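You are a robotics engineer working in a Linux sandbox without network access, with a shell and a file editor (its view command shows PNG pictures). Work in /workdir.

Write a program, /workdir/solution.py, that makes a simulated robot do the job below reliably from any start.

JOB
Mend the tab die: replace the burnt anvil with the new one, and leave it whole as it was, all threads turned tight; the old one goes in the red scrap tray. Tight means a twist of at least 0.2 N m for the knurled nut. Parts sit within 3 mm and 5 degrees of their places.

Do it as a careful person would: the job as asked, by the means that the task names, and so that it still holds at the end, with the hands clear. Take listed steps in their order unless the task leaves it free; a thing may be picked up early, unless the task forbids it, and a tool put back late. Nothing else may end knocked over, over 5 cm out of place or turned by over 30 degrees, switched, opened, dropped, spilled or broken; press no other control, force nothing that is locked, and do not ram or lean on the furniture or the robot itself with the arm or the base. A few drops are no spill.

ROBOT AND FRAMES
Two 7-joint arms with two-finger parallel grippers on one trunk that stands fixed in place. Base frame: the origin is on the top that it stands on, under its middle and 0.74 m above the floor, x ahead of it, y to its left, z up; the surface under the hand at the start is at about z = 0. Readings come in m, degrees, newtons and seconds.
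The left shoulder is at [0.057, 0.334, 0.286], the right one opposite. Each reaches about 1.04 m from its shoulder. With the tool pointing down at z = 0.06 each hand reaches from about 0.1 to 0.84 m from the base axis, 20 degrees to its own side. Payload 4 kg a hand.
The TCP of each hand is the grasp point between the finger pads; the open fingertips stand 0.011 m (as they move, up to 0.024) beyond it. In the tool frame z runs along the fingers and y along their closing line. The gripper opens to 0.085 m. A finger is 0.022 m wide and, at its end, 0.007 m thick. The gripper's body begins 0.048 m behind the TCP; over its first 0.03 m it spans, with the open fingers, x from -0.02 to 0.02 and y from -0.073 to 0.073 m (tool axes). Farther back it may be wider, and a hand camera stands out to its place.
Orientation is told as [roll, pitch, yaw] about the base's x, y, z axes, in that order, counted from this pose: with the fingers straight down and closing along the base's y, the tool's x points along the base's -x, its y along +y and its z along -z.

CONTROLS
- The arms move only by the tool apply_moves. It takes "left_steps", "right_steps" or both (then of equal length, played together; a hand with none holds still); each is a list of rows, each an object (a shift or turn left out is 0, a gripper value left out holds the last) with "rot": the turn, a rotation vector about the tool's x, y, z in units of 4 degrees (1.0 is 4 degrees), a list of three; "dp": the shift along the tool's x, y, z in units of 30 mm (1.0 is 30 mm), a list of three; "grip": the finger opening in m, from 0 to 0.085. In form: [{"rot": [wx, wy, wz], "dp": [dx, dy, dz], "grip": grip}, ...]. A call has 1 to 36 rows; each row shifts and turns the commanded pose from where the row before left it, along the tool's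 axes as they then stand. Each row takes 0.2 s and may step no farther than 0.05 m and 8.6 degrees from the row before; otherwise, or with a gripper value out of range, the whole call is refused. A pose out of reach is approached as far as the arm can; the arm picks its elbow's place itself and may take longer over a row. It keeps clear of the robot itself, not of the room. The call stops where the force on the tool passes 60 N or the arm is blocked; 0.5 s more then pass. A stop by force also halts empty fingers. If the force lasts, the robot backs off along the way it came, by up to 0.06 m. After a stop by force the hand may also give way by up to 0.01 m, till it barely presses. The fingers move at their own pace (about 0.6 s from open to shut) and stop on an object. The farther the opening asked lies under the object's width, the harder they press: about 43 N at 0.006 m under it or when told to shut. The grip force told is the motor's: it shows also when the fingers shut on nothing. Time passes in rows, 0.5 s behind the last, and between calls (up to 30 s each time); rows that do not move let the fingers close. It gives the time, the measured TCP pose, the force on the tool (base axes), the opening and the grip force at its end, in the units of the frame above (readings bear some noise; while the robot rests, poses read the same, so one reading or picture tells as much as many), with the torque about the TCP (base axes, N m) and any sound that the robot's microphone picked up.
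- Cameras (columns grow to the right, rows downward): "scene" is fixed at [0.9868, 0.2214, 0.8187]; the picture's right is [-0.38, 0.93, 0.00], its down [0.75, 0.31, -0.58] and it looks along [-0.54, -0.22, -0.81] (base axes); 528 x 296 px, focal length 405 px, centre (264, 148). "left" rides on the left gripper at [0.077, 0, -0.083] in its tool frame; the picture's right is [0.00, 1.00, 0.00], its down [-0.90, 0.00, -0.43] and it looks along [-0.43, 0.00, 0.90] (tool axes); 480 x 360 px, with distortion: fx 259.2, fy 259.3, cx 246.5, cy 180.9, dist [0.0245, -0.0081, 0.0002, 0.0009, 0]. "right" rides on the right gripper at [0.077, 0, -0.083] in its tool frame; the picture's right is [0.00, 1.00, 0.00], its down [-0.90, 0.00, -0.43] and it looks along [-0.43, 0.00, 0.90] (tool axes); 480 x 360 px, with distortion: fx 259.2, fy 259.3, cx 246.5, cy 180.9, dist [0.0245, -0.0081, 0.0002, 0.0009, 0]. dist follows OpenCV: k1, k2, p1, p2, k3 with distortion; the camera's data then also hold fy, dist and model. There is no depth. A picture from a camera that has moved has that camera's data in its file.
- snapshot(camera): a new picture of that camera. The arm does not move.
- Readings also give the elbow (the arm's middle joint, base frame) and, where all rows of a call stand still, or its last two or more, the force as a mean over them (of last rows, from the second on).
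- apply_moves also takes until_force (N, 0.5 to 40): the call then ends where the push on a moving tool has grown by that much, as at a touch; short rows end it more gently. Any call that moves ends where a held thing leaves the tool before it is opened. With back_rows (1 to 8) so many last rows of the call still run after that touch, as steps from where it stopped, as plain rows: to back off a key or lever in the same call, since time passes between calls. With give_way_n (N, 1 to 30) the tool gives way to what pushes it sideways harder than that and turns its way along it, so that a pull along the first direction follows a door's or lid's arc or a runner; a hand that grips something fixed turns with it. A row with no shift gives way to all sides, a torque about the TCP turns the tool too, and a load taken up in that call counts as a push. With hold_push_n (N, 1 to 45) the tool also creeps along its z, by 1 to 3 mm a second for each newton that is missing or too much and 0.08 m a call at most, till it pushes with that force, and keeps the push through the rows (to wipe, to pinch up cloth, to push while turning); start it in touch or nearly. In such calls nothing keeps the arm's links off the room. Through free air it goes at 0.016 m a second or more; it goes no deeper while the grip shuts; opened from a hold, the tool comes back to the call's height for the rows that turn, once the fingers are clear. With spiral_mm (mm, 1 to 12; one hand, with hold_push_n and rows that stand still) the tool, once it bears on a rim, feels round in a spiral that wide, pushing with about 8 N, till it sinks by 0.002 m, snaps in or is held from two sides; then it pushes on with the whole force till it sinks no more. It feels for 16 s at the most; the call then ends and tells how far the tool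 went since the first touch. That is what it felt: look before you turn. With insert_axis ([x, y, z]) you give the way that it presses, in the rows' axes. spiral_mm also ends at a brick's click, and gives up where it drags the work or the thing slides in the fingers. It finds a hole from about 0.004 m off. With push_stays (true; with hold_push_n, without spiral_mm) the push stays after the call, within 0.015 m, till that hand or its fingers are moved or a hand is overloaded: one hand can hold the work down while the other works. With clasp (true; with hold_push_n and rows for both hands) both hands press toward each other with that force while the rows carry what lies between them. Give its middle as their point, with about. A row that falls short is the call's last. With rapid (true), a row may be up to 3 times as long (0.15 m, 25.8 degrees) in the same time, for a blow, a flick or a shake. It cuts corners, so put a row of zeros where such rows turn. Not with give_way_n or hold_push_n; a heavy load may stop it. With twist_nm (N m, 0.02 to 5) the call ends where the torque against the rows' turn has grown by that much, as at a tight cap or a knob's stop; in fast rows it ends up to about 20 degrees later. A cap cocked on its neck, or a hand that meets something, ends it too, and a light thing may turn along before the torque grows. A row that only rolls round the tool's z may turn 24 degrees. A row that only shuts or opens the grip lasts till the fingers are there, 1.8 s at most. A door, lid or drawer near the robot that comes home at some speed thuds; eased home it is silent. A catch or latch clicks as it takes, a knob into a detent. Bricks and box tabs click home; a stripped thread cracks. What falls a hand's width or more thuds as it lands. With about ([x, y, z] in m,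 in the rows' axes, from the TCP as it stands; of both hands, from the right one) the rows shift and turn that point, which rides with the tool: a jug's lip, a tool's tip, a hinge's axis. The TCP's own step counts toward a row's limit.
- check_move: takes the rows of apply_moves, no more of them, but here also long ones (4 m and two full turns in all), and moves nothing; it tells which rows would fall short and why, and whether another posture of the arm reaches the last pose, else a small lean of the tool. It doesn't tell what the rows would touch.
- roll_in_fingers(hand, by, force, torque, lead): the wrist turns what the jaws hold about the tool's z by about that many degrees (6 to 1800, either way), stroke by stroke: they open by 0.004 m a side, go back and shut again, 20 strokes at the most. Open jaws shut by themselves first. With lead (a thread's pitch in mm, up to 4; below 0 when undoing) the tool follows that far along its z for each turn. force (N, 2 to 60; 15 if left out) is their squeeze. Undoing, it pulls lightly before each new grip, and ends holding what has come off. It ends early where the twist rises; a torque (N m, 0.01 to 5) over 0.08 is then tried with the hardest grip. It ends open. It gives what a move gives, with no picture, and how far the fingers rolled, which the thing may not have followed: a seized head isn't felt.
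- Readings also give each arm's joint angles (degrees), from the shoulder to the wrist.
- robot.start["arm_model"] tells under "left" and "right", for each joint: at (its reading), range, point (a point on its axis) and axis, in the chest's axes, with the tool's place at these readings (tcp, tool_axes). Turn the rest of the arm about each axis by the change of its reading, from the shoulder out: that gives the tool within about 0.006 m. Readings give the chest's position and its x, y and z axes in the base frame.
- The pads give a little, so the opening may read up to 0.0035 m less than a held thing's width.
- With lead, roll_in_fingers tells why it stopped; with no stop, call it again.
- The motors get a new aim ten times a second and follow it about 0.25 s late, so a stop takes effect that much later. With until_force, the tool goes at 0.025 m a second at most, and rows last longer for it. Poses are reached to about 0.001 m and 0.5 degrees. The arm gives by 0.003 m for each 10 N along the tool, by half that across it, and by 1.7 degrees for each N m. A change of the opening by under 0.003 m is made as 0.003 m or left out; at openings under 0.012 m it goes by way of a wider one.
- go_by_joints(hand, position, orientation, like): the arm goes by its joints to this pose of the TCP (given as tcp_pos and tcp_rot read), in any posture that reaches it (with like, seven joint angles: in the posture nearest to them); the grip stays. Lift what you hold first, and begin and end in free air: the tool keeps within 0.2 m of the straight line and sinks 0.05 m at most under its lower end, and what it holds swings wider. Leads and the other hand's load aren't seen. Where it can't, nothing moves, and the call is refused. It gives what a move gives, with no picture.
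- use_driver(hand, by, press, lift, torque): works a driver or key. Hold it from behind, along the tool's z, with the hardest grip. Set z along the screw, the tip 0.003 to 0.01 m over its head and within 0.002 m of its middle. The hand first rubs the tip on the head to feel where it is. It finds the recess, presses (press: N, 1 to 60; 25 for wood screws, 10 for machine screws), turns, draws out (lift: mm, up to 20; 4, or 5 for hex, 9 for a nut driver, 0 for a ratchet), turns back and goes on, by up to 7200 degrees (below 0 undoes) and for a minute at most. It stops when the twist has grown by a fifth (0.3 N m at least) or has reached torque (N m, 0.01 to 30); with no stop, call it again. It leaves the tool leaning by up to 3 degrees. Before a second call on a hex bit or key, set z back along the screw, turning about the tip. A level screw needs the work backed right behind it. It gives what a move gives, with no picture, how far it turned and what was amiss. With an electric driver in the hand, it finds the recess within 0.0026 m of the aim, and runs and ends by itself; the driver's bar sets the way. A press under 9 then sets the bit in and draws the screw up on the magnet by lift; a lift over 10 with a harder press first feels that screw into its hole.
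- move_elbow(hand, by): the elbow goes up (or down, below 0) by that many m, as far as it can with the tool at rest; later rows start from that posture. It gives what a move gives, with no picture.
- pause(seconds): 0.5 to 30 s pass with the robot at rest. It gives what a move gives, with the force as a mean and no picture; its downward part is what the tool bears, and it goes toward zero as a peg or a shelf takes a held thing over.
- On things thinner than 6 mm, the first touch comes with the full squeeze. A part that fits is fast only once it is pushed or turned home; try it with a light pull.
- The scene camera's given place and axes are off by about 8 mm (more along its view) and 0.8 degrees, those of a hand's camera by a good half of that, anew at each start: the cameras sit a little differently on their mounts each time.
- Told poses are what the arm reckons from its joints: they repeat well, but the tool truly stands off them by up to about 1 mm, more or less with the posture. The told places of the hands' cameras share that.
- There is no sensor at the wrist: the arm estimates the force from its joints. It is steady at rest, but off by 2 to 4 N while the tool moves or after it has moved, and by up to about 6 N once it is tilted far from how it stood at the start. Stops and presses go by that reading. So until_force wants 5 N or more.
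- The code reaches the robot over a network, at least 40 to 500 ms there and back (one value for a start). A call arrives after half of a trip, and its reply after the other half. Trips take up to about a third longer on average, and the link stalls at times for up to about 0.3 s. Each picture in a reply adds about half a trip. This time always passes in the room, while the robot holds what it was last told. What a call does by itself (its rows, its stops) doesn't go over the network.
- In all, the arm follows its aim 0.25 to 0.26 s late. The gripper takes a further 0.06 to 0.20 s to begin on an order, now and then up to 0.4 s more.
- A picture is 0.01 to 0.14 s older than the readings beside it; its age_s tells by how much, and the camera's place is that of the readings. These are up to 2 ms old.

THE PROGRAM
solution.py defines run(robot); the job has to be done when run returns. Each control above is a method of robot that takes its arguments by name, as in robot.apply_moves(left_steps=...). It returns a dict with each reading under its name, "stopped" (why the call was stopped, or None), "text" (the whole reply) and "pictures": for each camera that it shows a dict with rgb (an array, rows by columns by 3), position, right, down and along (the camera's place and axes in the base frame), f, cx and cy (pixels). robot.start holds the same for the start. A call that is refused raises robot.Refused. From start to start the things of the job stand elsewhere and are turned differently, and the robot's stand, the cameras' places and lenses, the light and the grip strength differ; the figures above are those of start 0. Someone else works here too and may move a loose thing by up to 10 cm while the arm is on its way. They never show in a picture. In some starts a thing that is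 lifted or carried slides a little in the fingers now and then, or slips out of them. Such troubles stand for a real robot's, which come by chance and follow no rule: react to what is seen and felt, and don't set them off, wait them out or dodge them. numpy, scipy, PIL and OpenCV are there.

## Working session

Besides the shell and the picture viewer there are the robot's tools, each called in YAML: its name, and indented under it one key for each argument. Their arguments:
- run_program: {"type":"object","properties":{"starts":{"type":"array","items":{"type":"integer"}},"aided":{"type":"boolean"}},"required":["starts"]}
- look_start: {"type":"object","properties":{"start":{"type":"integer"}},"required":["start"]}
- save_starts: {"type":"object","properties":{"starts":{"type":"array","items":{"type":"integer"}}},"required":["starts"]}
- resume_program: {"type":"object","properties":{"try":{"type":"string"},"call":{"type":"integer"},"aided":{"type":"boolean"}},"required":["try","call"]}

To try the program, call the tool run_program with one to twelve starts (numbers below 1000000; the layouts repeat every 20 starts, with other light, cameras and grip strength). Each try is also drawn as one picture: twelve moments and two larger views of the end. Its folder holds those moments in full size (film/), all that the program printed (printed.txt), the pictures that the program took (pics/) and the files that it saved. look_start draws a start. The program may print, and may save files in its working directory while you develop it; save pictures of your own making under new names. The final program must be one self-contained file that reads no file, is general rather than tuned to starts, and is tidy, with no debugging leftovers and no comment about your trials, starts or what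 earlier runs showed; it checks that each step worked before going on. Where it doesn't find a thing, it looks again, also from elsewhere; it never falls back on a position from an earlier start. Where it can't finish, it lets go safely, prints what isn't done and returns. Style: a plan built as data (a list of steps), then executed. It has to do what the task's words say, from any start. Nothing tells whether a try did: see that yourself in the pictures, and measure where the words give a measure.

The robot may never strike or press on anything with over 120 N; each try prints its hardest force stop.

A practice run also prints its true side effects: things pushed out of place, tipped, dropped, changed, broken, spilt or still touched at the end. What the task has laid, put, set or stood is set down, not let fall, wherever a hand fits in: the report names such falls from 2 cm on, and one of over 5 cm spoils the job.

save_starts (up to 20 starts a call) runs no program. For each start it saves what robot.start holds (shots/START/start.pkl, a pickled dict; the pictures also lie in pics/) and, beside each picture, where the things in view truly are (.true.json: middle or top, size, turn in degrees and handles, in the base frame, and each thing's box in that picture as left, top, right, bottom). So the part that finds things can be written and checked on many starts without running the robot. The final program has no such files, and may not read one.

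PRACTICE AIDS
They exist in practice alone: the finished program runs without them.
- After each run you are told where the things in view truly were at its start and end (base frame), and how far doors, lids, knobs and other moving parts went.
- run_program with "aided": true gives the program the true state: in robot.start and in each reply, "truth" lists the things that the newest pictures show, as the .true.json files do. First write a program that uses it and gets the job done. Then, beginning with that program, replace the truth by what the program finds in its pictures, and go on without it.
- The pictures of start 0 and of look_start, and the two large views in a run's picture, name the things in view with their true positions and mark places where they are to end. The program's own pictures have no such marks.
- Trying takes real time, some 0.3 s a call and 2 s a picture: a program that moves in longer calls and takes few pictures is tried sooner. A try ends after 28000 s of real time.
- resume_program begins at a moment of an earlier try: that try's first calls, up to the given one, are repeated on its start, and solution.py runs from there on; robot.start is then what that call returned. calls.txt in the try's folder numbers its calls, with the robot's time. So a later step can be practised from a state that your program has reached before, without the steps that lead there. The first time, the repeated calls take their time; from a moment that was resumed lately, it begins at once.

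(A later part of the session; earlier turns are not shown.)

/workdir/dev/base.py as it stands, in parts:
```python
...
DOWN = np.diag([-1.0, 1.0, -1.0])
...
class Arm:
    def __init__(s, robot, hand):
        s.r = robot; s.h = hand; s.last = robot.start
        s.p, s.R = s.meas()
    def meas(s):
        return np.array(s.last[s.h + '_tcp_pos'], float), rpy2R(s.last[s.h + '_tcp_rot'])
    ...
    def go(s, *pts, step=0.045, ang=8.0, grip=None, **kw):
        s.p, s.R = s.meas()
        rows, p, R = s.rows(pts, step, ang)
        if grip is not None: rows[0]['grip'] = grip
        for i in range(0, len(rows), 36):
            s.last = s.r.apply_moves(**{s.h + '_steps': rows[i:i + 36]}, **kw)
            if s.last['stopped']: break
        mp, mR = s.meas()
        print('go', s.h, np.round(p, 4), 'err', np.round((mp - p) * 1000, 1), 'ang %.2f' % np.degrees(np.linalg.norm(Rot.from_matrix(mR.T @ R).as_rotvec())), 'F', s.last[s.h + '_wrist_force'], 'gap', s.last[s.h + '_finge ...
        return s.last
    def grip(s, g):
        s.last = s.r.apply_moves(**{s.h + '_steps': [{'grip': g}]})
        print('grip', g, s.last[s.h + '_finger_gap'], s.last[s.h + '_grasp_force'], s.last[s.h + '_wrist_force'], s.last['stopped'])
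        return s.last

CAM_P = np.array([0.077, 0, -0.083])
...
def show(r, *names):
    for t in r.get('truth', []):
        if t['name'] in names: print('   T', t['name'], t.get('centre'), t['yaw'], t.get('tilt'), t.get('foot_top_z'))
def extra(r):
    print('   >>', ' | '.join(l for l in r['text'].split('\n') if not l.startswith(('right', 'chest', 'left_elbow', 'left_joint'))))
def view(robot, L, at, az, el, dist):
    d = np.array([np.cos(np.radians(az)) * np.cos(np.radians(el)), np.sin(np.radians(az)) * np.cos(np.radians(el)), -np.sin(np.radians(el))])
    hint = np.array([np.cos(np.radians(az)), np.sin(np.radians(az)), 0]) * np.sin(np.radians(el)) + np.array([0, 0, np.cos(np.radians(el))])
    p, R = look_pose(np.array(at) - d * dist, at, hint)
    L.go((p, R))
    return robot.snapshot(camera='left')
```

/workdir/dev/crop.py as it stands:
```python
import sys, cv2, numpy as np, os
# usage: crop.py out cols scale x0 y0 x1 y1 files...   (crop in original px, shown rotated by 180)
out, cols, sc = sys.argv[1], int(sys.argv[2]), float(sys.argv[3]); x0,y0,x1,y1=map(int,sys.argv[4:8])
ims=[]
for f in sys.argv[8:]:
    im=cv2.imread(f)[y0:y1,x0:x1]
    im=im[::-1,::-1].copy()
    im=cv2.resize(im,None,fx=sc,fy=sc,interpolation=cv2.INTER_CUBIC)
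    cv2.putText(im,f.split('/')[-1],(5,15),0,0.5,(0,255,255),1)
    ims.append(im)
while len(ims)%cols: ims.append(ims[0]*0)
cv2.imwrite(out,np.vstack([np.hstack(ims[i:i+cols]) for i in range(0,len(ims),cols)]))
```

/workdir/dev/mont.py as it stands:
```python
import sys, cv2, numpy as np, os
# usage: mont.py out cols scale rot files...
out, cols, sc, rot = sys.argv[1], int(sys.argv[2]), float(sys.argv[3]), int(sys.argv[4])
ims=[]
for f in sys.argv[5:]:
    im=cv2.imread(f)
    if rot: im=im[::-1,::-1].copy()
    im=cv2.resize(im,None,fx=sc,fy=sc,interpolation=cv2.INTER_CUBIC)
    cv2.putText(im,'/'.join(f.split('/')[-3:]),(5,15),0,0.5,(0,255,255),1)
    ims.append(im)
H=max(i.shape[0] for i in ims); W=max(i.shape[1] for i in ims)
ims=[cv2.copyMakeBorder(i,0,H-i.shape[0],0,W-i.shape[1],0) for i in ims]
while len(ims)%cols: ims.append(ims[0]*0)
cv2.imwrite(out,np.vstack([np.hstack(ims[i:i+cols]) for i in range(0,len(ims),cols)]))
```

run_program:
  starts: [0]
  aided: true

```text
start 0: the program ran to its end; ended at 68 s after 57 calls; force stops 0; side effects: die nut is still touched; die upper is still touched; picture: runs/005_start0/film.png
truly, at the start (base frame, m): anvil middle [0.511, 0.025, 0.038], turned -180.0 degrees; new anvil middle [0.423, -0.079, 0.014], turned -96.0 degrees; keeper plate middle [0.5, 0.041, 0.044], turned -180.0 degrees; upper die shoe middle [0.5, 0.013, 0.073], turned -180.0 degrees; knurled nut middle [0.5, 0.058, 0.055], turned -180.0 degrees; stop bar middle [0.5, 0.007, 0.096], turned 180.0 degrees; burnt anvil middle [0.489, 0.025, 0.038], turned -180.0 degrees; red scrap tray top [0.715, -0.03, 0.004], turned -177.0 degrees; die leaflet middle [0.441, -0.297, 0.133], turned 165.0 degrees; anvil holder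 middle [0.35, -0.065, 0.005], turned 180.0 degrees; scrap tray middle [0.715, -0.03, 0.015], turned -177.0 degrees
truly, at the end (base frame, m): anvil middle [0.511, 0.025, 0.038], turned 180.0 degrees; new anvil middle [0.423, -0.079, 0.014], turned -96.0 degrees; keeper plate middle [0.5, 0.041, 0.044], turned -180.0 degrees; upper die shoe middle [0.5, 0.013, 0.073], turned 180.0 degrees; knurled nut middle [0.5, 0.058, 0.055], turned -180.0 degrees; stop bar middle [0.5, 0.279, 0.007], turned 180.0 degrees; burnt anvil middle [0.489, 0.025, 0.038], turned 180.0 degrees; red scrap tray top [0.715, -0.03, 0.004], turned -177.0 degrees; anvil holder middle [0.35, -0.065, 0.005], turned 180.0 degrees; die leaflet middle [0.441, -0.297, 0.133], turned 165.0 degrees; scrap tray middle [0.715, -0.03, 0.015], turned -177.0 degrees
 allow a turn about the tool's z of: [70.0, -360.0]
go left [0.5   0.013 0.17 ] err [-1.   0.3  0.4] ang 0.45 F [-2.4, 1.6, -1.0] gap 0.0 None [] [7.6, 50.6, -58.0, 77.2, 43.0, 74.7, 113.4]
   T upper die shoe [0.5, 0.013, 0.073] -180.0 0 [0.06, 0.086]
go left [0.5  0.18 0.05] err [ 0.   0.3 -0.2] ang 0.40 F [-1.3, 0.9, 0.6] gap 0.0 None [] [-12.9, 54.1, -53.5, 100.1, 52.5, 55.0, 117.4]
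go left [0.5   0.18  0.025] err [ 0.4  0.  -0.5] ang 0.20 F [-2.3, 1.5, -0.1] gap 0.0 None [] [-11.5, 56.1, -51.0, 101.1, 55.4, 51.9, 115.1]
   >> time: 41.1 | left_tcp_pos: [0.5004, 0.18, 0.0245] | left_tcp_rot: [0.2, 0.0, 0.0] | left_wrist_force: [-2.3, 1.5, -0.1] | left_moment: [-0.14, -0.3, -0.08] | left_finger_gap: 0.0 | left_grasp_force: 34.4 | left joints allow a turn about the tool's z of: [70.0, -360.0]
   T upper die shoe [0.5, 0.013, 0.073] -180.0 0 [0.06, 0.086]
grip 0.065 0.0652 0.2 [-2.7, 1.8, -0.3] None
go left [0.5  0.18 0.16] err [0.3 0.8 0. ] ang 0.22 F [-0.4, 1.9, 0.2] gap 0.0652 None [] [-17.1, 45.1, -62.1, 94.4, 42.9, 67.2, 124.3]
   T upper die shoe [0.5, 0.013, 0.073] -180.0 0 [0.06, 0.086]
grip 0.085 0.0851 0.0 [-0.4, 2.0, 0.3] None
go left [0.4373 0.18   0.0853] err [ 0.  -0.5  1.1] ang 0.46 F [-0.6, 1.8, -1.7] gap 0.0851 None [] [3.8, 38.3, -44.6, 140.9, 114.4, 49.7, 34.6]
   T upper die shoe [0.5, 0.013, 0.073] -180.0 0 [0.06, 0.086]
go left [0.5 0.1 0.2] err [-0.1  0.1  0.8] ang 0.20 F [-2.0, 1.1, -0.7] gap 0.0851 None [] [-5.8, 45.4, -62.9, 84.2, 41.0, 75.3, 119.5]
go left [0.4876 0.03   0.1517] err [-0.1  0.3 -1.5] ang 0.44 F [-2.8, 1.2, 0.6] gap 0.0851 None [] [5.5, 50.9, -58.1, 81.9, 43.6, 72.1, 112.1]
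go left [0.4031 0.03   0.1542] err [-0.5  0.7  0. ] ang 0.52 F [-1.2, 1.2, -0.7] gap 0.0851 None [] [30.8, 27.6, -35.8, 119.2, 68.6, 45.1, 64.2]
go left [0.5    0.0218 0.1427] err [ 0.5 -0.5 -0.8] ang 0.33 F [-0.3, 2.1, 0.1] gap 0.0851 None [] [18.2, 43.3, -29.9, 80.2, 22.4, 62.5, 38.4]
go left [0.5    0.0639 0.137 ] err [ 0.1 -1.   1.5] ang 0.46 F [-2.1, 0.8, 0.5] gap 0.0851 None [] [-12.1, 43.1, -46.6, 99.1, 10.5, 37.7, 59.9]
go left [0.5    0.0218 0.1427] err [ 0.4  1.5 -0.8] ang 0.45 F [-2.7, 2.0, 0.0] gap 0.0851 None [] [18.2, 42.8, -29.1, 80.8, 21.5, 61.7, 38.7]
go left [0.5   0.058 0.17 ] err [ 0.2 -0.7  0. ] ang 0.32 F [-2.6, 1.0, 0.6] gap 0.0403 None [] [3.4, 46.1, -53.2, 82.3, 37.7, 70.4, 119.6]
go left [0.5    0.058  0.0745] err [0.6 0.  8.2] ang 0.33 F [-4.6, 6.0, 13.9] gap 0.0448 None [] [5.3, 52.2, -48.1, 88.1, 43.1, 59.6, 114.7]
```

```bash
cd /workdir; sed -i "s/, list(s.last\['pictures'\]), s.last\[s.h + '_joint angles'\])/)/; s/'left_elbow', 'left_joint'/'left_elbow', 'left_joint', 'left joints', 'left_tcp_rot'/" dev/base.py; cut -c1-210 runs/005_start0/printed.txt | sed 's/\[\] \[.*//; s/left_tcp_rot[^|]*|//; s/left_//g; s/| left joints.*//' | head -52
```

```text
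go left [0.5   0.007 0.16 ] err [-0.3 -0.5 -0.2] ang 0.10 F [0.2, 1.5, 0.1] gap 0.0403 None 
go left [0.5    0.007  0.1125] err [ 0.4  0.6 -0.4] ang 0.14 F [-1.3, 1.8, 0.9] gap 0.0403 None 
grip 0.0 0.022 43.1 [-1.4, -0.4, 0.7] None
   >> time: 5.1 | tcp_pos: [0.5007, 0.0069, 0.1128] |  wrist_force: [-1.4, -0.4, 0.7] | mean force: [-1.46, 0.6, 0.63] | moment: [-0.11, -0.26, 0.13] | f
   T stop bar [0.5, 0.007, 0.096] 180.0 0 [0.089, 0.103]
go left [0.5    0.007  0.1145] err [ 0.6 -0.1 -1.7] ang 0.20 F [0.1, -3.0, -2.9] gap 0.022 None 
   >> time: 6.3 | tcp_pos: [0.5006, 0.0069, 0.1128] |  wrist_force: [0.1, -3.0, -2.9] | moment: [-0.15, -0.17, 0.24] | finger_gap: 0.022 | grasp_force: 4
go left [0.5    0.007  0.1165] err [-0.1  0.   2.1] ang 0.59 F [-0.4, 0.7, 1.5] gap 0.022 None 
   >> time: 7.2 | tcp_pos: [0.4999, 0.007, 0.1186] |  wrist_force: [-0.4, 0.7, 1.5] | moment: [-0.24, -0.25, -0.14] | finger_gap: 0.022 | grasp_force: 42
go left [0.5    0.007  0.1185] err [-0.1  0.1  0.1] ang 0.42 F [1.1, -0.3, -0.5] gap 0.022 None 
   >> time: 8.1 | tcp_pos: [0.4999, 0.0071, 0.1186] |  wrist_force: [1.1, -0.3, -0.5] | moment: [-0.22, -0.37, 0.02] | finger_gap: 0.022 | grasp_force: 4
go left [0.5   0.007 0.121] err [-0.3  1.  -0.7] ang 0.59 F [0.6, 1.6, 0.7] gap 0.022 None 
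   >> time: 9.0 | tcp_pos: [0.4997, 0.008, 0.1203] |  wrist_force: [0.6, 1.6, 0.7] | moment: [-0.03, -0.36, -0.06] | finger_gap: 0.022 | grasp_force: 42.
go left [0.5   0.007 0.124] err [-0.3 -0.5 -0.4] ang 0.17 F [-3.1, 1.0, 1.5] gap 0.022 None 
   >> time: 9.9 | tcp_pos: [0.4997, 0.0065, 0.1236] |  wrist_force: [-3.1, 1.0, 1.5] | moment: [-0.01, -0.45, 0.05] | finger_gap: 0.022 | grasp_force: 4
go left [0.5   0.007 0.128] err [ 0.6 -0.3  0.5] ang 0.14 F [-2.7, 2.8, 0.4] gap 0.022 None 
   >> time: 10.8 | tcp_pos: [0.5006, 0.0067, 0.1285] |  wrist_force: [-2.7, 2.8, 0.4] | moment: [-0.44, -0.43, -0.13] | finger_gap: 0.022 | grasp_force:
go left [0.5   0.007 0.135] err [-0.4  0.3  1. ] ang 0.51 F [-3.2, 1.8, -1.6] gap 0.022 None 
   >> time: 11.6 | tcp_pos: [0.4996, 0.0073, 0.136] |  wrist_force: [-3.2, 1.8, -1.6] | moment: [-0.27, -0.49, 0.01] | finger_gap: 0.022 | grasp_force: 4
go left [0.5   0.007 0.16 ] err [-0.3  0.6 -0.7] ang 0.22 F [-2.9, -1.1, -2.0] gap 0.022 None 
   T upper die shoe [0.5, 0.013, 0.073] -180.0 0 [0.06, 0.086]
   T stop bar [0.499, 0.007, 0.143] 180.0 0 [0.136, 0.15]
go left [0.5  0.28 0.04] err [ 1.  -0.8 -0.6] ang 0.37 F [0.5, 1.5, -1.7] gap 0.022 None 
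go left [0.5   0.28  0.015] err [ 0.3 -0.4  9.3] ang 0.25 F [-1.2, 0.9, 1.7] gap 0.022 stopped in row 8 (left hand): the force on the tool changed by as much as was asked; the commanded pose now lies on the row
   >> time: 17.8 | tcp_pos: [0.5003, 0.2796, 0.0243] |  wrist_force: [-1.2, 0.9, 1.7] | moment: [0.0, -0.15, 0.06] | finger_gap: 0.022 | grasp_force: 4
   T stop bar [0.5, 0.279, 0.007] 180.0 0 [0.0, 0.015]
grip 0.04 0.04 0.1 [-1.0, 0.9, 1.1] None
go left [0.5  0.28 0.16] err [0.  0.2 0.1] ang 0.14 F [-2.0, 0.2, -0.7] gap 0.04 None 
   T stop bar [0.5, 0.279, 0.007] 180.0 0 [0.0, 0.014]
go left [0.5   0.013 0.16 ] err [ 1.  -0.5  0.3] ang 0.42 F [-0.7, 1.9, -1.5] gap 0.0648 None 
go left [0.5   0.013 0.094] err [ 0.   0.3 -0.2] ang 0.67 F [-2.9, 2.0, 0.4] gap 0.0648 None 
grip 0.0 0.0481 43.2 [-3.3, 2.9, 2.7] None
   >> time: 26.7 | tcp_pos: [0.5004, 0.0132, 0.0942] |  wrist_force: [-3.3, 2.9, 2.7] | mean force: [-3.59, 2.3, 1.08] | moment: [-0.39, -0.06, -0.01] | left
   T upper die shoe [0.5, 0.013, 0.073] -180.0 0 [0.06, 0.086]
go left [0.5   0.013 0.097] err [ 0.2  0.  -2.1] ang 0.41 F [-2.5, 1.3, -0.9] gap 0.0481 None 
   >> time: 27.9 | tcp_pos: [0.5002, 0.013, 0.0949] |  wrist_force: [-2.5, 1.3, -0.9] | moment: [-0.26, -0.37, 0.02] | finger_gap: 0.0481 | grasp_force: 
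go left [0.5   0.013 0.1  ] err [ 0.4 -0.1  0.5] ang 0.22 F [-2.5, 1.5, -4.1] gap 0.0481 None 
   >> time: 29.0 | tcp_pos: [0.5004, 0.0129, 0.1005] |  wrist_force: [-2.5, 1.5, -4.1] | moment: [-0.26, -0.34, 0.0] | finger_gap: 0.0481 | grasp_force: 4
go left [0.5   0.013 0.11 ] err [-0.1  0.7  1.1] ang 0.28 F [-1.9, 1.4, -0.4] gap 0.0328 stopped in row 2 (left hand): the held thing left the tool; the commanded pose is now the measured one 
   >> time: 30.3 | tcp_pos: [0.4999, 0.0137, 0.1111] |  wrist_force: [-1.9, 1.4, -0.4] | moment: [-0.16, -0.2, 0.08] | finger_gap: 0.0328 | grasp_force: 
go left [0.5   0.013 0.12 ] err [ 0.8 -0.3 -0.2] ang 0.36 F [-2.5, 2.7, -1.4] gap 0.0 None 
   >> time: 31.4 | tcp_pos: [0.5008, 0.0127, 0.1198] |  wrist_force: [-2.5, 2.7, -1.4] | moment: [-0.53, -0.21, -0.08] | finger_gap: 0.0 | grasp_force: 3
go left [0.5   0.013 0.13 ] err [-0.6 -0.1  0.7] ang 0.20 F [-1.1, 2.6, -0.7] gap 0.0 None 
   >> time: 32.7 | tcp_pos: [0.4994, 0.0129, 0.1307] |  wrist_force: [-1.1, 2.6, -0.7] | moment: [-0.47, -0.01, -0.01] | finger_gap: 0.0 | grasp_force: 34
go left [0.5   0.013 0.14 ] err [ 0.2  0.3 -0.6] ang 0.20 F [-1.1, 2.1, 0.0] gap 0.0 None 
   >> time: 33.8 | tcp_pos: [0.5002, 0.0133, 0.1394] |  wrist_force: [-1.1, 2.1, 0.0] | moment: [-0.34, -0.11, -0.23] | finger_gap: 0.0 | grasp_force: 35.
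go left [0.5   0.013 0.17 ] err [-1.   0.3  0.4] ang 0.45 F [-2.4, 1.6, -1.0] gap 0.0 None 
   T upper die shoe [0.5, 0.013, 0.073] -180.0 0 [0.06, 0.086]
go left [0.5  0.18 0.05] err [ 0.   0.3 -0.2] ang 0.40 F [-1.3, 0.9, 0.6] gap 0.0 None 
go left [0.5   0.18  0.025] err [ 0.4  0.  -0.5] ang 0.20 F [-2.3, 1.5, -0.1] gap 0.0 None 
   >> time: 41.1 | tcp_pos: [0.5004, 0.18, 0.0245] |  wrist_force: [-2.3, 1.5, -0.1] | moment: [-0.14, -0.3, -0.08] | finger_gap: 0.0 | grasp_force: 34.4 
   T upper die shoe [0.5, 0.013, 0.073] -180.0 0 [0.06, 0.086]
```

```bash
cd /workdir; f=($(ls runs/005_start0/pics/*left.png)); echo ${#f[@]}; python3 dev/mont.py v/a.png 3 1.2 1 ${f[1]} ${f[2]} ${f[3]} ${f[4]} ${f[6]} ${f[7]} ${f[8]} ${f[12]} ${f[13]}
```

```text
19
```

View /workdir/v/a.png

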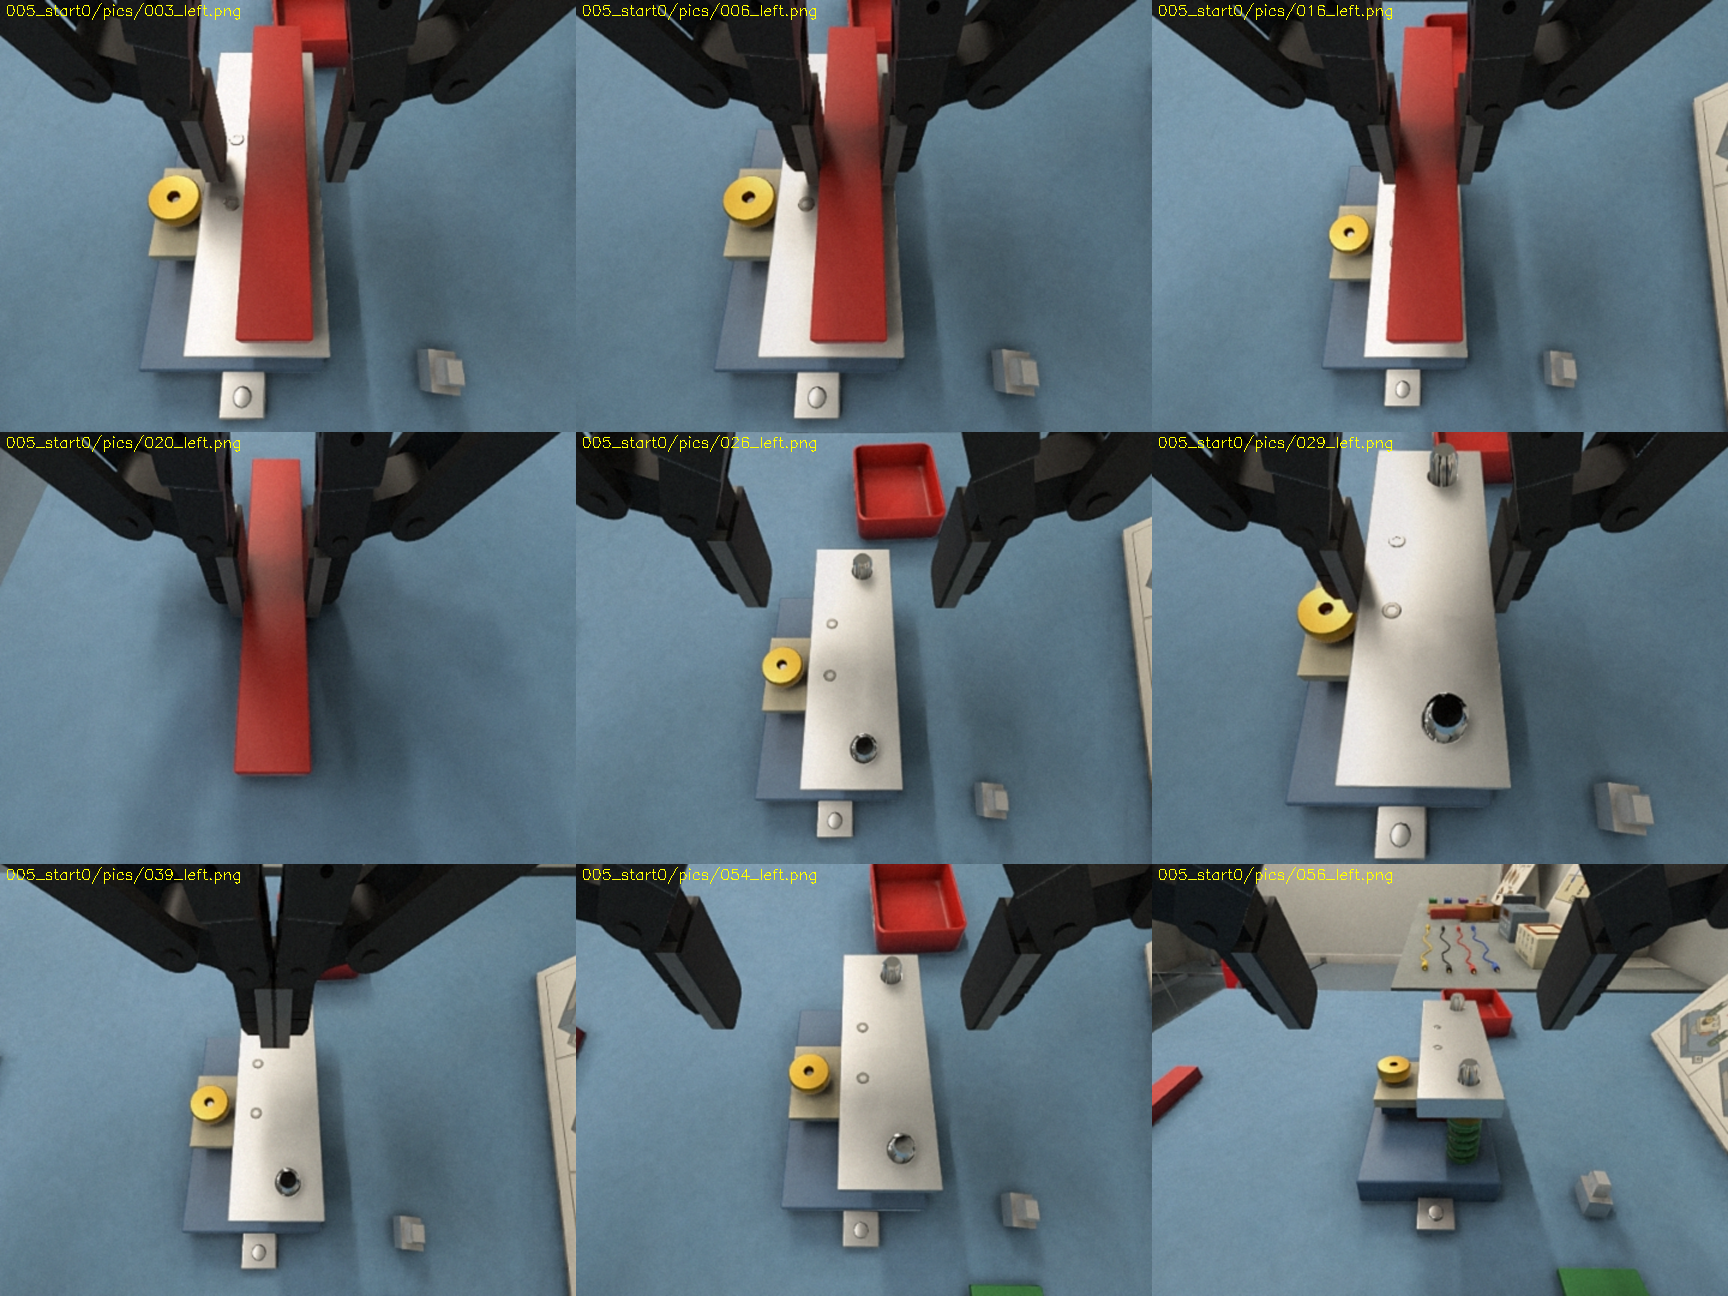

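```bash
cd /workdir; python3 - <<'EOF'
s=open('dev/base.py').read()
s=s.replace("        s.p, s.R = s.meas()\n        rows, p, R","        rows, p, R")
s=s.replace("        mp, mR = s.meas()\n","        mp, mR = s.meas()\n        s.p, s.R = (mp, mR) if s.last['stopped'] else (p, R)\n")
s=s.replace("'ang %.2f' % np.degrees(np.linalg.norm(Rot.from_matrix(mR.T @ R).as_rotvec()))","'ang', np.round(np.degrees(Rot.from_matrix(mR @ R.T).as_rotvec()), 1)")
s=s.replace("s.last[s.h + '_wrist_force'], 'gap'","s.last[s.h + '_wrist_force'], 'M', s.last[s.h + '_moment'], 'gap'")
s=s.replace("print('go', s.h,","print('go',")
s=s.replace("s.last['stopped'])\n        return s.last\n    def grip","s.last['stopped'] or '')\n        return s.last\n    def grip")
open('dev/base.py','w').write(s)
EOF
cat dev/base.py > solution.py; cat >> solution.py <<'EOF'

def run(robot):
    L = Arm(robot, 'left')
    snap = lambda: robot.snapshot(camera='left')
    L.go(([0.5, 0.007, 0.16], DOWN), grip=0.04)
    L.go(([0.5, 0.007, 0.1125], DOWN), step=0.015)
    L.grip(0.0)
    L.go(([0.5, 0.007, 0.13], DOWN), step=0.003)
    L.go(([0.5, 0.007, 0.16], DOWN))
    L.go(([0.5, 0.28, 0.16], DOWN), ([0.5, 0.28, 0.04], DOWN))
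    L.go(([0.5, 0.28, 0.015], DOWN), step=0.003, until_force=6)
    L.grip(0.04)
    L.go(([0.5, 0.28, 0.16], DOWN))
    L.go(([0.5, 0.013, 0.16], DOWN), grip=0.065)
    for k in range(3):
        L.go(([0.5, 0.013, 0.094], DOWN), step=0.015, grip=0.065)
        L.grip(0.0)
        for z in (0.097, 0.1, 0.103, 0.106, 0.11, 0.115, 0.12, 0.125, 0.13, 0.135, 0.14):
            L.go(([0.5, 0.013, z], DOWN), step=0.003)
            if L.last['stopped']: break
        else: break
        L.grip(0.065)
    show(snap(), 'upper die shoe')
EOF
```

```text
(no output)
```

run_program:
  starts: [0,6]
  aided: true

```text
start 0: the program ran to its end; ended at 34 s after 24 calls; force stops 0; side effects: die upper is still touched; picture: runs/006_start0/film.png
truly, at the start (base frame, m): anvil middle [0.511, 0.025, 0.038], turned -180.0 degrees; new anvil middle [0.423, -0.079, 0.014], turned -96.0 degrees; keeper plate middle [0.5, 0.041, 0.044], turned -180.0 degrees; upper die shoe middle [0.5, 0.013, 0.073], turned -180.0 degrees; knurled nut middle [0.5, 0.058, 0.055], turned -180.0 degrees; stop bar middle [0.5, 0.007, 0.096], turned 180.0 degrees; burnt anvil middle [0.489, 0.025, 0.038], turned -180.0 degrees; red scrap tray top [0.715, -0.03, 0.004], turned -177.0 degrees; die leaflet middle [0.441, -0.297, 0.133], turned 165.0 degrees; anvil holder middle [0.35, -0.065, 0.005], turned 180.0 degrees; scrap tray middle [0.715, -0.03, 0.015], turned -177.0 degrees
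truly, at the end (base frame, m): anvil middle [0.511, 0.025, 0.038], turned -180.0 degrees; new anvil middle [0.423, -0.079, 0.014], turned -96.0 degrees; keeper plate middle [0.5, 0.041, 0.044], turned -180.0 degrees; upper die shoe middle [0.5, 0.013, 0.12], turned -180.0 degrees; knurled nut middle [0.5, 0.058, 0.055], turned -180.0 degrees; stop bar middle [0.499, 0.28, 0.007], turned 180.0 degrees; burnt anvil middle [0.489, 0.025, 0.038], turned -180.0 degrees; red scrap tray top [0.715, -0.03, 0.004], turned -177.0 degrees; anvil holder middle [0.35, -0.065, 0.005], turned 180.0 degrees; die leaflet middle [0.441, -0.297, 0.133], turned 165.0 degrees; scrap tray middle [0.715, -0.03, 0.015], turned -177.0 degrees
gap 0.0403 
grip 0.0 0.022 42.6 [-1.3, 1.5, 1.3] None
go [0.5   0.007 0.13 ] err [-0.2 -0.1  0.1] ang [-0.1  0.1  0. ] F [-1.7, 0.8, 0.7] M [-0.17, -0.23, 0.03] gap 0.022 
go [0.5   0.007 0.16 ] err [ 0.3 -0.2  0.6] ang [-0.1  0.1  0.1] F [-0.9, 0.2, -1.8] M [-0.06, -0.02, -0.17] gap 0.022 
go [0.5  0.28 0.04] err [-0.2  0.3 -0.5] ang [-0.1  0.   0. ] F [-2.3, 1.7, -1.7] M [-0.25, -0.28, 0.1] gap 0.022 
go [0.5   0.28  0.015] err [-0.5 -0.2  9.2] ang [-0.1  0.1  0. ] F [-3.9, 0.1, -1.7] M [0.0, -0.56, -0.04] gap 0.022 stopped in row 8 (left hand): the force on the tool changed by as much as was asked; the commanded pose now lies on the row's line, as far along as the tool got
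grip 0.04 0.04 0.0 [-3.7, 0.5, -2.2] None
go [0.5  0.28 0.16] err [ 0.1 -0.6  0.4] ang [-0.1 -0.   0. ] F [-1.6, 0.9, 1.1] M [-0.05, -0.19, -0.07] gap 0.04 
go [0.5   0.013 0.16 ] err [ 0.4  0.8 -0.6] ang [ 0.2 -0.1  0. ] F [-0.6, -0.5, 1.0] M [0.17, -0.06, 0.03] gap 0.0648 
go [0.5   0.013 0.094] err [ 0.4 -0.3 -0.1] ang [ 0.2 -0.1  0. ] F [-0.7, 2.8, -1.2] M [-0.23, 0.0, 0.04] gap 0.0648 
grip 0.0 0.0481 42.8 [-1.5, 3.3, 1.5] None
go [0.5   0.013 0.097] err [ 0.   0.2 -1.6] ang [ 0.2 -0.1  0. ] F [-1.0, 3.2, -4.9] M [-0.34, -0.15, 0.05] gap 0.0481 
go [0.5   0.013 0.1  ] err [ 0.4 -0.2 -0.8] ang [ 0.2 -0.1  0. ] F [-0.8, 2.6, -5.5] M [-0.39, -0.11, -0.1] gap 0.0481 
go [0.5   0.013 0.103] err [ 0.4 -0.2 -0.4] ang [ 0.2 -0.1  0. ] F [-0.6, 1.6, -4.9] M [-0.16, 0.1, -0.27] gap 0.0481 
go [0.5   0.013 0.106] err [ 0.4 -0.5  0.2] ang [ 0.2 -0.1  0. ] F [-0.5, 1.6, -4.9] M [-0.14, 0.03, -0.16] gap 0.0481 
go [0.5   0.013 0.11 ] err [ 0.3 -0.1  0.3] ang [ 0.2 -0.1  0.1] F [-0.6, 1.8, -4.3] M [-0.14, 0.08, -0.22] gap 0.0481 
go [0.5   0.013 0.115] err [ 0.1  0.1 -0.2] ang [ 0.2 -0.1  0.1] F [-1.0, 2.6, -3.6] M [-0.52, -0.11, -0.06] gap 0.0481 
go [0.5   0.013 0.12 ] err [0.  0.  0.6] ang [ 0.2 -0.1  0.1] F [-1.0, 1.1, -2.9] M [-0.08, -0.11, 0.01] gap 0.0481 
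go [0.5   0.013 0.125] err [ 0.8 -0.3  0.1] ang [ 0.2 -0.1  0. ] F [-1.0, 2.2, -4.6] M [-0.37, -0.14, -0.09] gap 0.0481 
go [0.5   0.013 0.13 ] err [0.2 0.  0.2] ang [ 0.3 -0.1  0. ] F [-2.1, 1.4, -5.5] M [-0.06, -0.18, -0.14] gap 0.0481 
go [0.5   0.013 0.135] err [0.2 0.  0. ] ang [ 0.2 -0.1  0. ] F [-1.7, 2.2, -4.5] M [-0.42, -0.38, -0.22] gap 0.0481 
go [0.5   0.013 0.14 ] err [ 0.5 -0.2  0.6] ang [ 0.2 -0.1  0. ] F [-2.6, 4.2, -3.9] M [-0.51, -0.28, -0.12] gap 0.0481 
   T upper die shoe [0.5, 0.013, 0.12] -180.0 0 [0.107, 0.133]

start 6: the program ran to its end; ended at 36 s after 24 calls; force stops 0; side effects: die upper is still touched; picture: runs/006_start6/film.png
truly, at the start (base frame, m): new anvil middle [0.503, -0.114, 0.014], turned 77.0 degrees; keeper plate middle [0.5, 0.041, 0.044], turned -180.0 degrees; upper die shoe middle [0.5, 0.013, 0.073], turned -180.0 degrees; knurled nut middle [0.5, 0.058, 0.055], turned -180.0 degrees; stop bar middle [0.5, 0.007, 0.096], turned 180.0 degrees; red scrap tray top [0.715, -0.03, 0.004], turned -177.0 degrees; die leaflet middle [0.54, -0.299, 0.133], turned 174.0 degrees; anvil holder middle [0.35, -0.065, 0.005], turned 180.0 degrees; scrap tray middle [0.715, -0.03, 0.015], turned -177.0 degrees
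truly, at the end (base frame, m): new anvil middle [0.503, -0.114, 0.014], turned 77.0 degrees; keeper plate middle [0.5, 0.041, 0.044], turned -180.0 degrees; upper die shoe middle [0.5, 0.013, 0.119], turned 180.0 degrees; knurled nut middle [0.5, 0.058, 0.055], turned -180.0 degrees; stop bar middle [0.5, 0.28, 0.007], turned 180.0 degrees; red scrap tray top [0.715, -0.03, 0.004], turned -177.0 degrees; anvil holder middle [0.35, -0.065, 0.005], turned 180.0 degrees; scrap tray middle [0.715, -0.03, 0.015], turned -177.0 degrees; die leaflet middle [0.54, -0.299, 0.133], turned 174.0 degrees
 0.6] M [0.28, -0.04, 0.08] gap 0.0405 
grip 0.0 0.022 44.9 [0.0, -5.6, 0.8] None
go [0.5   0.007 0.13 ] err [-0.5  0.7  0.3] ang [0.  0.  0.1] F [-0.3, -1.9, -1.8] M [0.53, -0.11, -0.01] gap 0.022 
go [0.5   0.007 0.16 ] err [-0.1 -0.2  0.8] ang [-0.1 -0.1 -0. ] F [0.7, -1.5, -1.9] M [0.16, 0.15, -0.16] gap 0.022 
go [0.5  0.28 0.04] err [-0.4  0.4  0.2] ang [ 0.  -0.1  0.1] F [-0.1, -2.4, 0.7] M [0.54, 0.08, -0.01] gap 0.022 
go [0.5   0.28  0.015] err [-0.2 -0.3  9.1] ang [0. 0. 0.] F [-0.9, -2.4, 0.7] M [0.39, -0.06, 0.15] gap 0.022 stopped in row 8 (left hand): the force on the tool changed by as much as was asked; the commanded pose now lies on the row's line, as far along as the tool got
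grip 0.04 0.04 0.1 [-0.8, -2.2, 0.3] None
go [0.5  0.28 0.16] err [-0.2  0.9  0.6] ang [ 0.  -0.1  0.1] F [-0.1, -2.5, -1.7] M [0.31, 0.24, 0.14] gap 0.04 
go [0.5   0.013 0.16 ] err [-0.6  0.4 -0.5] ang [0.1 0.  0. ] F [-0.7, -2.7, -0.1] M [0.17, -0.12, 0.07] gap 0.0648 
go [0.5   0.013 0.094] err [-0.6  0.5 -0.2] ang [0. 0. 0.] F [-0.1, -1.3, 0.3] M [0.12, 0.02, -0.16] gap 0.0648 
grip 0.0 0.048 44.8 [0.4, -1.0, 2.4] None
go [0.5   0.013 0.097] err [-0.8  0.4 -1.2] ang [-0.1  0.   0. ] F [-0.8, -1.3, -1.6] M [0.19, -0.09, -0.09] gap 0.048 
go [0.5   0.013 0.1  ] err [-0.4  0.4 -1. ] ang [-0.1 -0.1 -0. ] F [-1.1, -2.9, -3.4] M [0.37, -0.15, -0.09] gap 0.048 
go [0.5   0.013 0.103] err [-0.5  0.4 -0.5] ang [-0.1 -0.1 -0. ] F [-0.1, -2.7, -3.5] M [0.38, 0.06, -0.08] gap 0.048 
go [0.5   0.013 0.106] err [-0.4  0.3 -1.2] ang [-0.1  0.   0. ] F [-0.9, -2.3, -3.6] M [0.2, 0.0, -0.1] gap 0.048 
go [0.5   0.013 0.11 ] err [-0.5  0.4 -0.5] ang [-0.1 -0.1 -0. ] F [-0.6, -2.7, -2.8] M [0.33, -0.03, -0.04] gap 0.048 
go [0.5   0.013 0.115] err [-0.2  0.4 -1.2] ang [-0.1 -0.1 -0. ] F [-1.2, -2.2, -3.8] M [0.37, -0.08, 0.05] gap 0.048 
go [0.5   0.013 0.12 ] err [-0.4  0.3 -0.1] ang [-0.1 -0.1 -0. ] F [-0.5, -2.4, -4.0] M [0.32, 0.03, 0.12] gap 0.048 
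go [0.5   0.013 0.125] err [-0.3  0.5 -0.2] ang [-0.1 -0.1 -0. ] F [-0.3, -1.9, -4.2] M [0.24, 0.12, 0.07] gap 0.048 
go [0.5   0.013 0.13 ] err [-0.6  0.3  0.7] ang [-0.1 -0.1 -0. ] F [0.1, -2.0, -3.9] M [0.34, 0.01, -0.02] gap 0.048 
go [0.5   0.013 0.135] err [-0.8  0.8 -0.2] ang [-0.1  0.   0. ] F [1.6, -3.7, -4.3] M [0.56, 0.17, -0.01] gap 0.048 
go [0.5   0.013 0.14 ] err [-0.3 -0.2  0. ] ang [-0.1 -0.1 -0. ] F [0.0, -1.9, -2.5] M [0.25, -0.09, -0.13] gap 0.048 
   T upper die shoe [0.5, 0.013, 0.119] 180.0 0 [0.106, 0.132]
```

```bash
cd /workdir; cat dev/base.py > solution.py; cat >> solution.py <<'EOF'

def run(robot):
    L = Arm(robot, 'left'); L.p, L.R = np.array([0.5, 0.013, 0.14]), DOWN
    snap = lambda: robot.snapshot(camera='left')
    L.go(([0.5, 0.013, 0.16], DOWN), ([0.5, 0.18, 0.16], DOWN), ([0.5, 0.18, 0.05], DOWN))
    L.go(([0.5, 0.18, 0.025], DOWN), step=0.003, until_force=8)
    show(snap(), 'upper die shoe')
    L.grip(0.065)
    L.go(([0.5, 0.18, 0.16], DOWN), grip=0.065)
    show(snap(), 'upper die shoe')
    L.grip(0.085)
    show(view(robot, L, [0.5, 0.18, 0.01], 0, 30, 0.25), 'upper die shoe')
    L.go(([0.5, 0.1, 0.2], DOWN))
    c = [0.5, 0.03, 0.045]
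    view(robot, L, c, 0, 65, 0.21)
    view(robot, L, c, 0, 35, 0.25)
    view(robot, L, c, 90, 65, 0.2)
    view(robot, L, c, 90, 90, 0.2)
    view(robot, L, c, 90, 65, 0.2)
    L.go(([0.5, 0.058, 0.17], DOWN), grip=0.04)
    snap()
    L.go(([0.5, 0.058, 0.0745], DOWN), step=0.015)
    snap()
    for k in range(3):
        r = robot.roll_in_fingers(hand='left', by=-1800, force=30, lead=-1.0)
        extra(r); L.last = r
        show(snap(), 'knurled nut')
        if r['left_finger_gap'] < 0.028: break
EOF
```

```text
(no output)
```

resume_program:
  try: "006_start6"
  call: 24
  aided: true

```text
start 6: the program ran to its end; ended at 273 s after 30 calls; force stops 0; side effects: die nut is still touched; picture: runs/007_start6/film.png
truly, at the start (base frame, m): new anvil middle [0.503, -0.114, 0.014], turned 77.0 degrees; keeper plate middle [0.5, 0.041, 0.044], turned -180.0 degrees; upper die shoe middle [0.5, 0.013, 0.073], turned -180.0 degrees; knurled nut middle [0.5, 0.058, 0.055], turned -180.0 degrees; stop bar middle [0.5, 0.007, 0.096], turned 180.0 degrees; red scrap tray top [0.715, -0.03, 0.004], turned -177.0 degrees; die leaflet middle [0.54, -0.299, 0.133], turned 174.0 degrees; anvil holder middle [0.35, -0.065, 0.005], turned 180.0 degrees; scrap tray middle [0.715, -0.03, 0.015], turned -177.0 degrees
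truly, at the end (base frame, m): anvil middle [0.511, 0.025, 0.038], turned -180.0 degrees; new anvil middle [0.503, -0.114, 0.014], turned 77.0 degrees; keeper plate middle [0.5, 0.04, 0.044], turned -180.0 degrees; upper die shoe middle [0.5, 0.181, 0.013], turned 180.0 degrees; knurled nut middle [0.5, 0.058, 0.066], turned -13.0 degrees; stop bar middle [0.5, 0.28, 0.007], turned 180.0 degrees; burnt anvil middle [0.489, 0.025, 0.038], turned -180.0 degrees; red scrap tray top [0.715, -0.03, 0.004], turned -177.0 degrees; anvil holder middle [0.35, -0.065, 0.005], turned 180.0 degrees; scrap tray middle [0.715, -0.03, 0.015], turned -177.0 degrees; die leaflet middle [0.54, -0.299, 0.133], turned 174.0 degrees
; the commanded pose now lies on the row's line, as far along as the tool got
   T upper die shoe [0.5, 0.181, 0.013] 180.0 0 [0.0, 0.026]
grip 0.065 0.0657 0.0 [-0.5, -1.2, -0.1] None
go [0.5  0.18 0.16] err [ 0.2 -0.1  1.1] ang [-0.1 -0.2 -0. ] F [1.3, -3.2, 0.5] M [0.41, 0.21, 0.02] gap 0.0657 
   T upper die shoe [0.5, 0.181, 0.013] 180.0 0 [0.0, 0.026]
grip 0.085 0.0853 0.0 [0.2, -3.6, 0.7] None
go [0.394  0.18   0.1103] err [ 1.2 -0.6  0.6] ang [0.2 0.1 0. ] F [0.0, -3.7, -0.8] M [0.57, -0.06, 0.37] gap 0.0853 
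   T upper die shoe [0.5, 0.181, 0.013] 180.0 0 [0.0, 0.026]
go [0.5 0.1 0.2] err [ 0.6 -0.4  0.1] ang [ 0.   0.7 -0.2] F [-0.3, -1.4, 0.1] M [0.37, 0.14, -0.05] gap 0.0853 
go [0.4876 0.03   0.1517] err [ 0.2 -0.2 -0. ] ang [ 0.2  0.1 -0.1] F [-1.2, -1.2, -0.6] M [0.26, 0.02, 0.02] gap 0.0853 
go [0.4031 0.03   0.1542] err [ 0.6  0.2 -0.3] ang [ 0.  -0.1  0.3] F [-1.6, -3.8, 0.9] M [0.43, -0.19, 0.36] gap 0.0853 
go [0.5    0.0218 0.1427] err [0.8 0.3 0.6] ang [0.2 0.2 0.1] F [-0.9, -3.6, 0.2] M [0.7, -0.13, -0.08] gap 0.0853 
go [0.5    0.0639 0.137 ] err [ 0.3 -0.6  0.4] ang [ 0.  -0.1  0. ] F [1.4, -1.7, 1.5] M [0.39, 0.13, -0.19] gap 0.0853 
go [0.5    0.0218 0.1427] err [0.3 0.1 0. ] ang [0.2 0.2 0.3] F [-1.1, -1.2, 0.4] M [0.23, -0.01, -0.08] gap 0.0853 
go [0.5   0.058 0.17 ] err [0.3 0.1 0.7] ang [-0.2 -0.   0.1] F [-0.2, -2.6, 0.5] M [0.51, -0.05, 0.09] gap 0.04 
go [0.5    0.058  0.0745] err [ 0.3 -0.3  0.5] ang [-0.1 -0.   0.2] F [0.2, -1.0, -0.7] M [0.38, -0.05, 0.12] gap 0.04 
   >> time: 134.0 | left_tcp_pos: [0.5004, 0.058, 0.0779] | left_wrist_force: [0.6, -2.9, -0.9] | left_mean force: [0.63, -2.9, -0.81] | left_moment: [0.49, -0.21, -0.06] | left_finger_gap: 0.0388 | left_grasp_force: 0.1 | fingers rolled: -850.0 | strokes: 5
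   T knurled nut [0.5, 0.058, 0.057] -51.0 0 [0.05, 0.064]
   >> time: 204.9 | left_tcp_pos: [0.5004, 0.0577, 0.08] | left_wrist_force: [-1.3, -3.0, 1.0] | left_mean force: [-1.25, -3.05, 1.0] | left_moment: [0.6, -0.13, 0.09] | left_finger_gap: 0.0388 | left_grasp_force: 0.0 | fingers rolled: -760.0 | strokes: 5
   T knurled nut [0.5, 0.058, 0.059] -13.0 0 [0.052, 0.066]
   >> time: 272.8 | left_tcp_pos: [0.4998, 0.0579, 0.0866] | left_wrist_force: [-0.2, -3.3, 0.2] | left_moment: [0.57, -0.01, -0.04] | left_finger_gap: 0.026 | left_grasp_force: 44.1 | fingers rolled: -720.0 | strokes: 5 | stopped: it has come off its thread and is still held
   T knurled nut [0.5, 0.058, 0.066] -13.0 1 [0.059, 0.073]
```

```bash
cd /workdir; f=($(ls runs/007_start6/pics/*left.png)); echo ${f[@]} | sed 's/runs.007_start6.pics.//g'; n=${#f[@]}; python3 dev/crop.py v/a.png 3 1.8 90 40 400 290 ${f[n-13]} ${f[n-12]} ${f[n-11]} ${f[n-10]} ${f[n-9]} ${f[n-7]} ${f[n-5]} ${f[n-4]} ${f[n-1]}
```

```text
031_left.png 035_left.png 038_left.png 042_left.png 045_left.png 048_left.png 050_left.png 053_left.png 055_left.png 058_left.png 060_left.png 063_left.png 066_left.png 069_left.png
```

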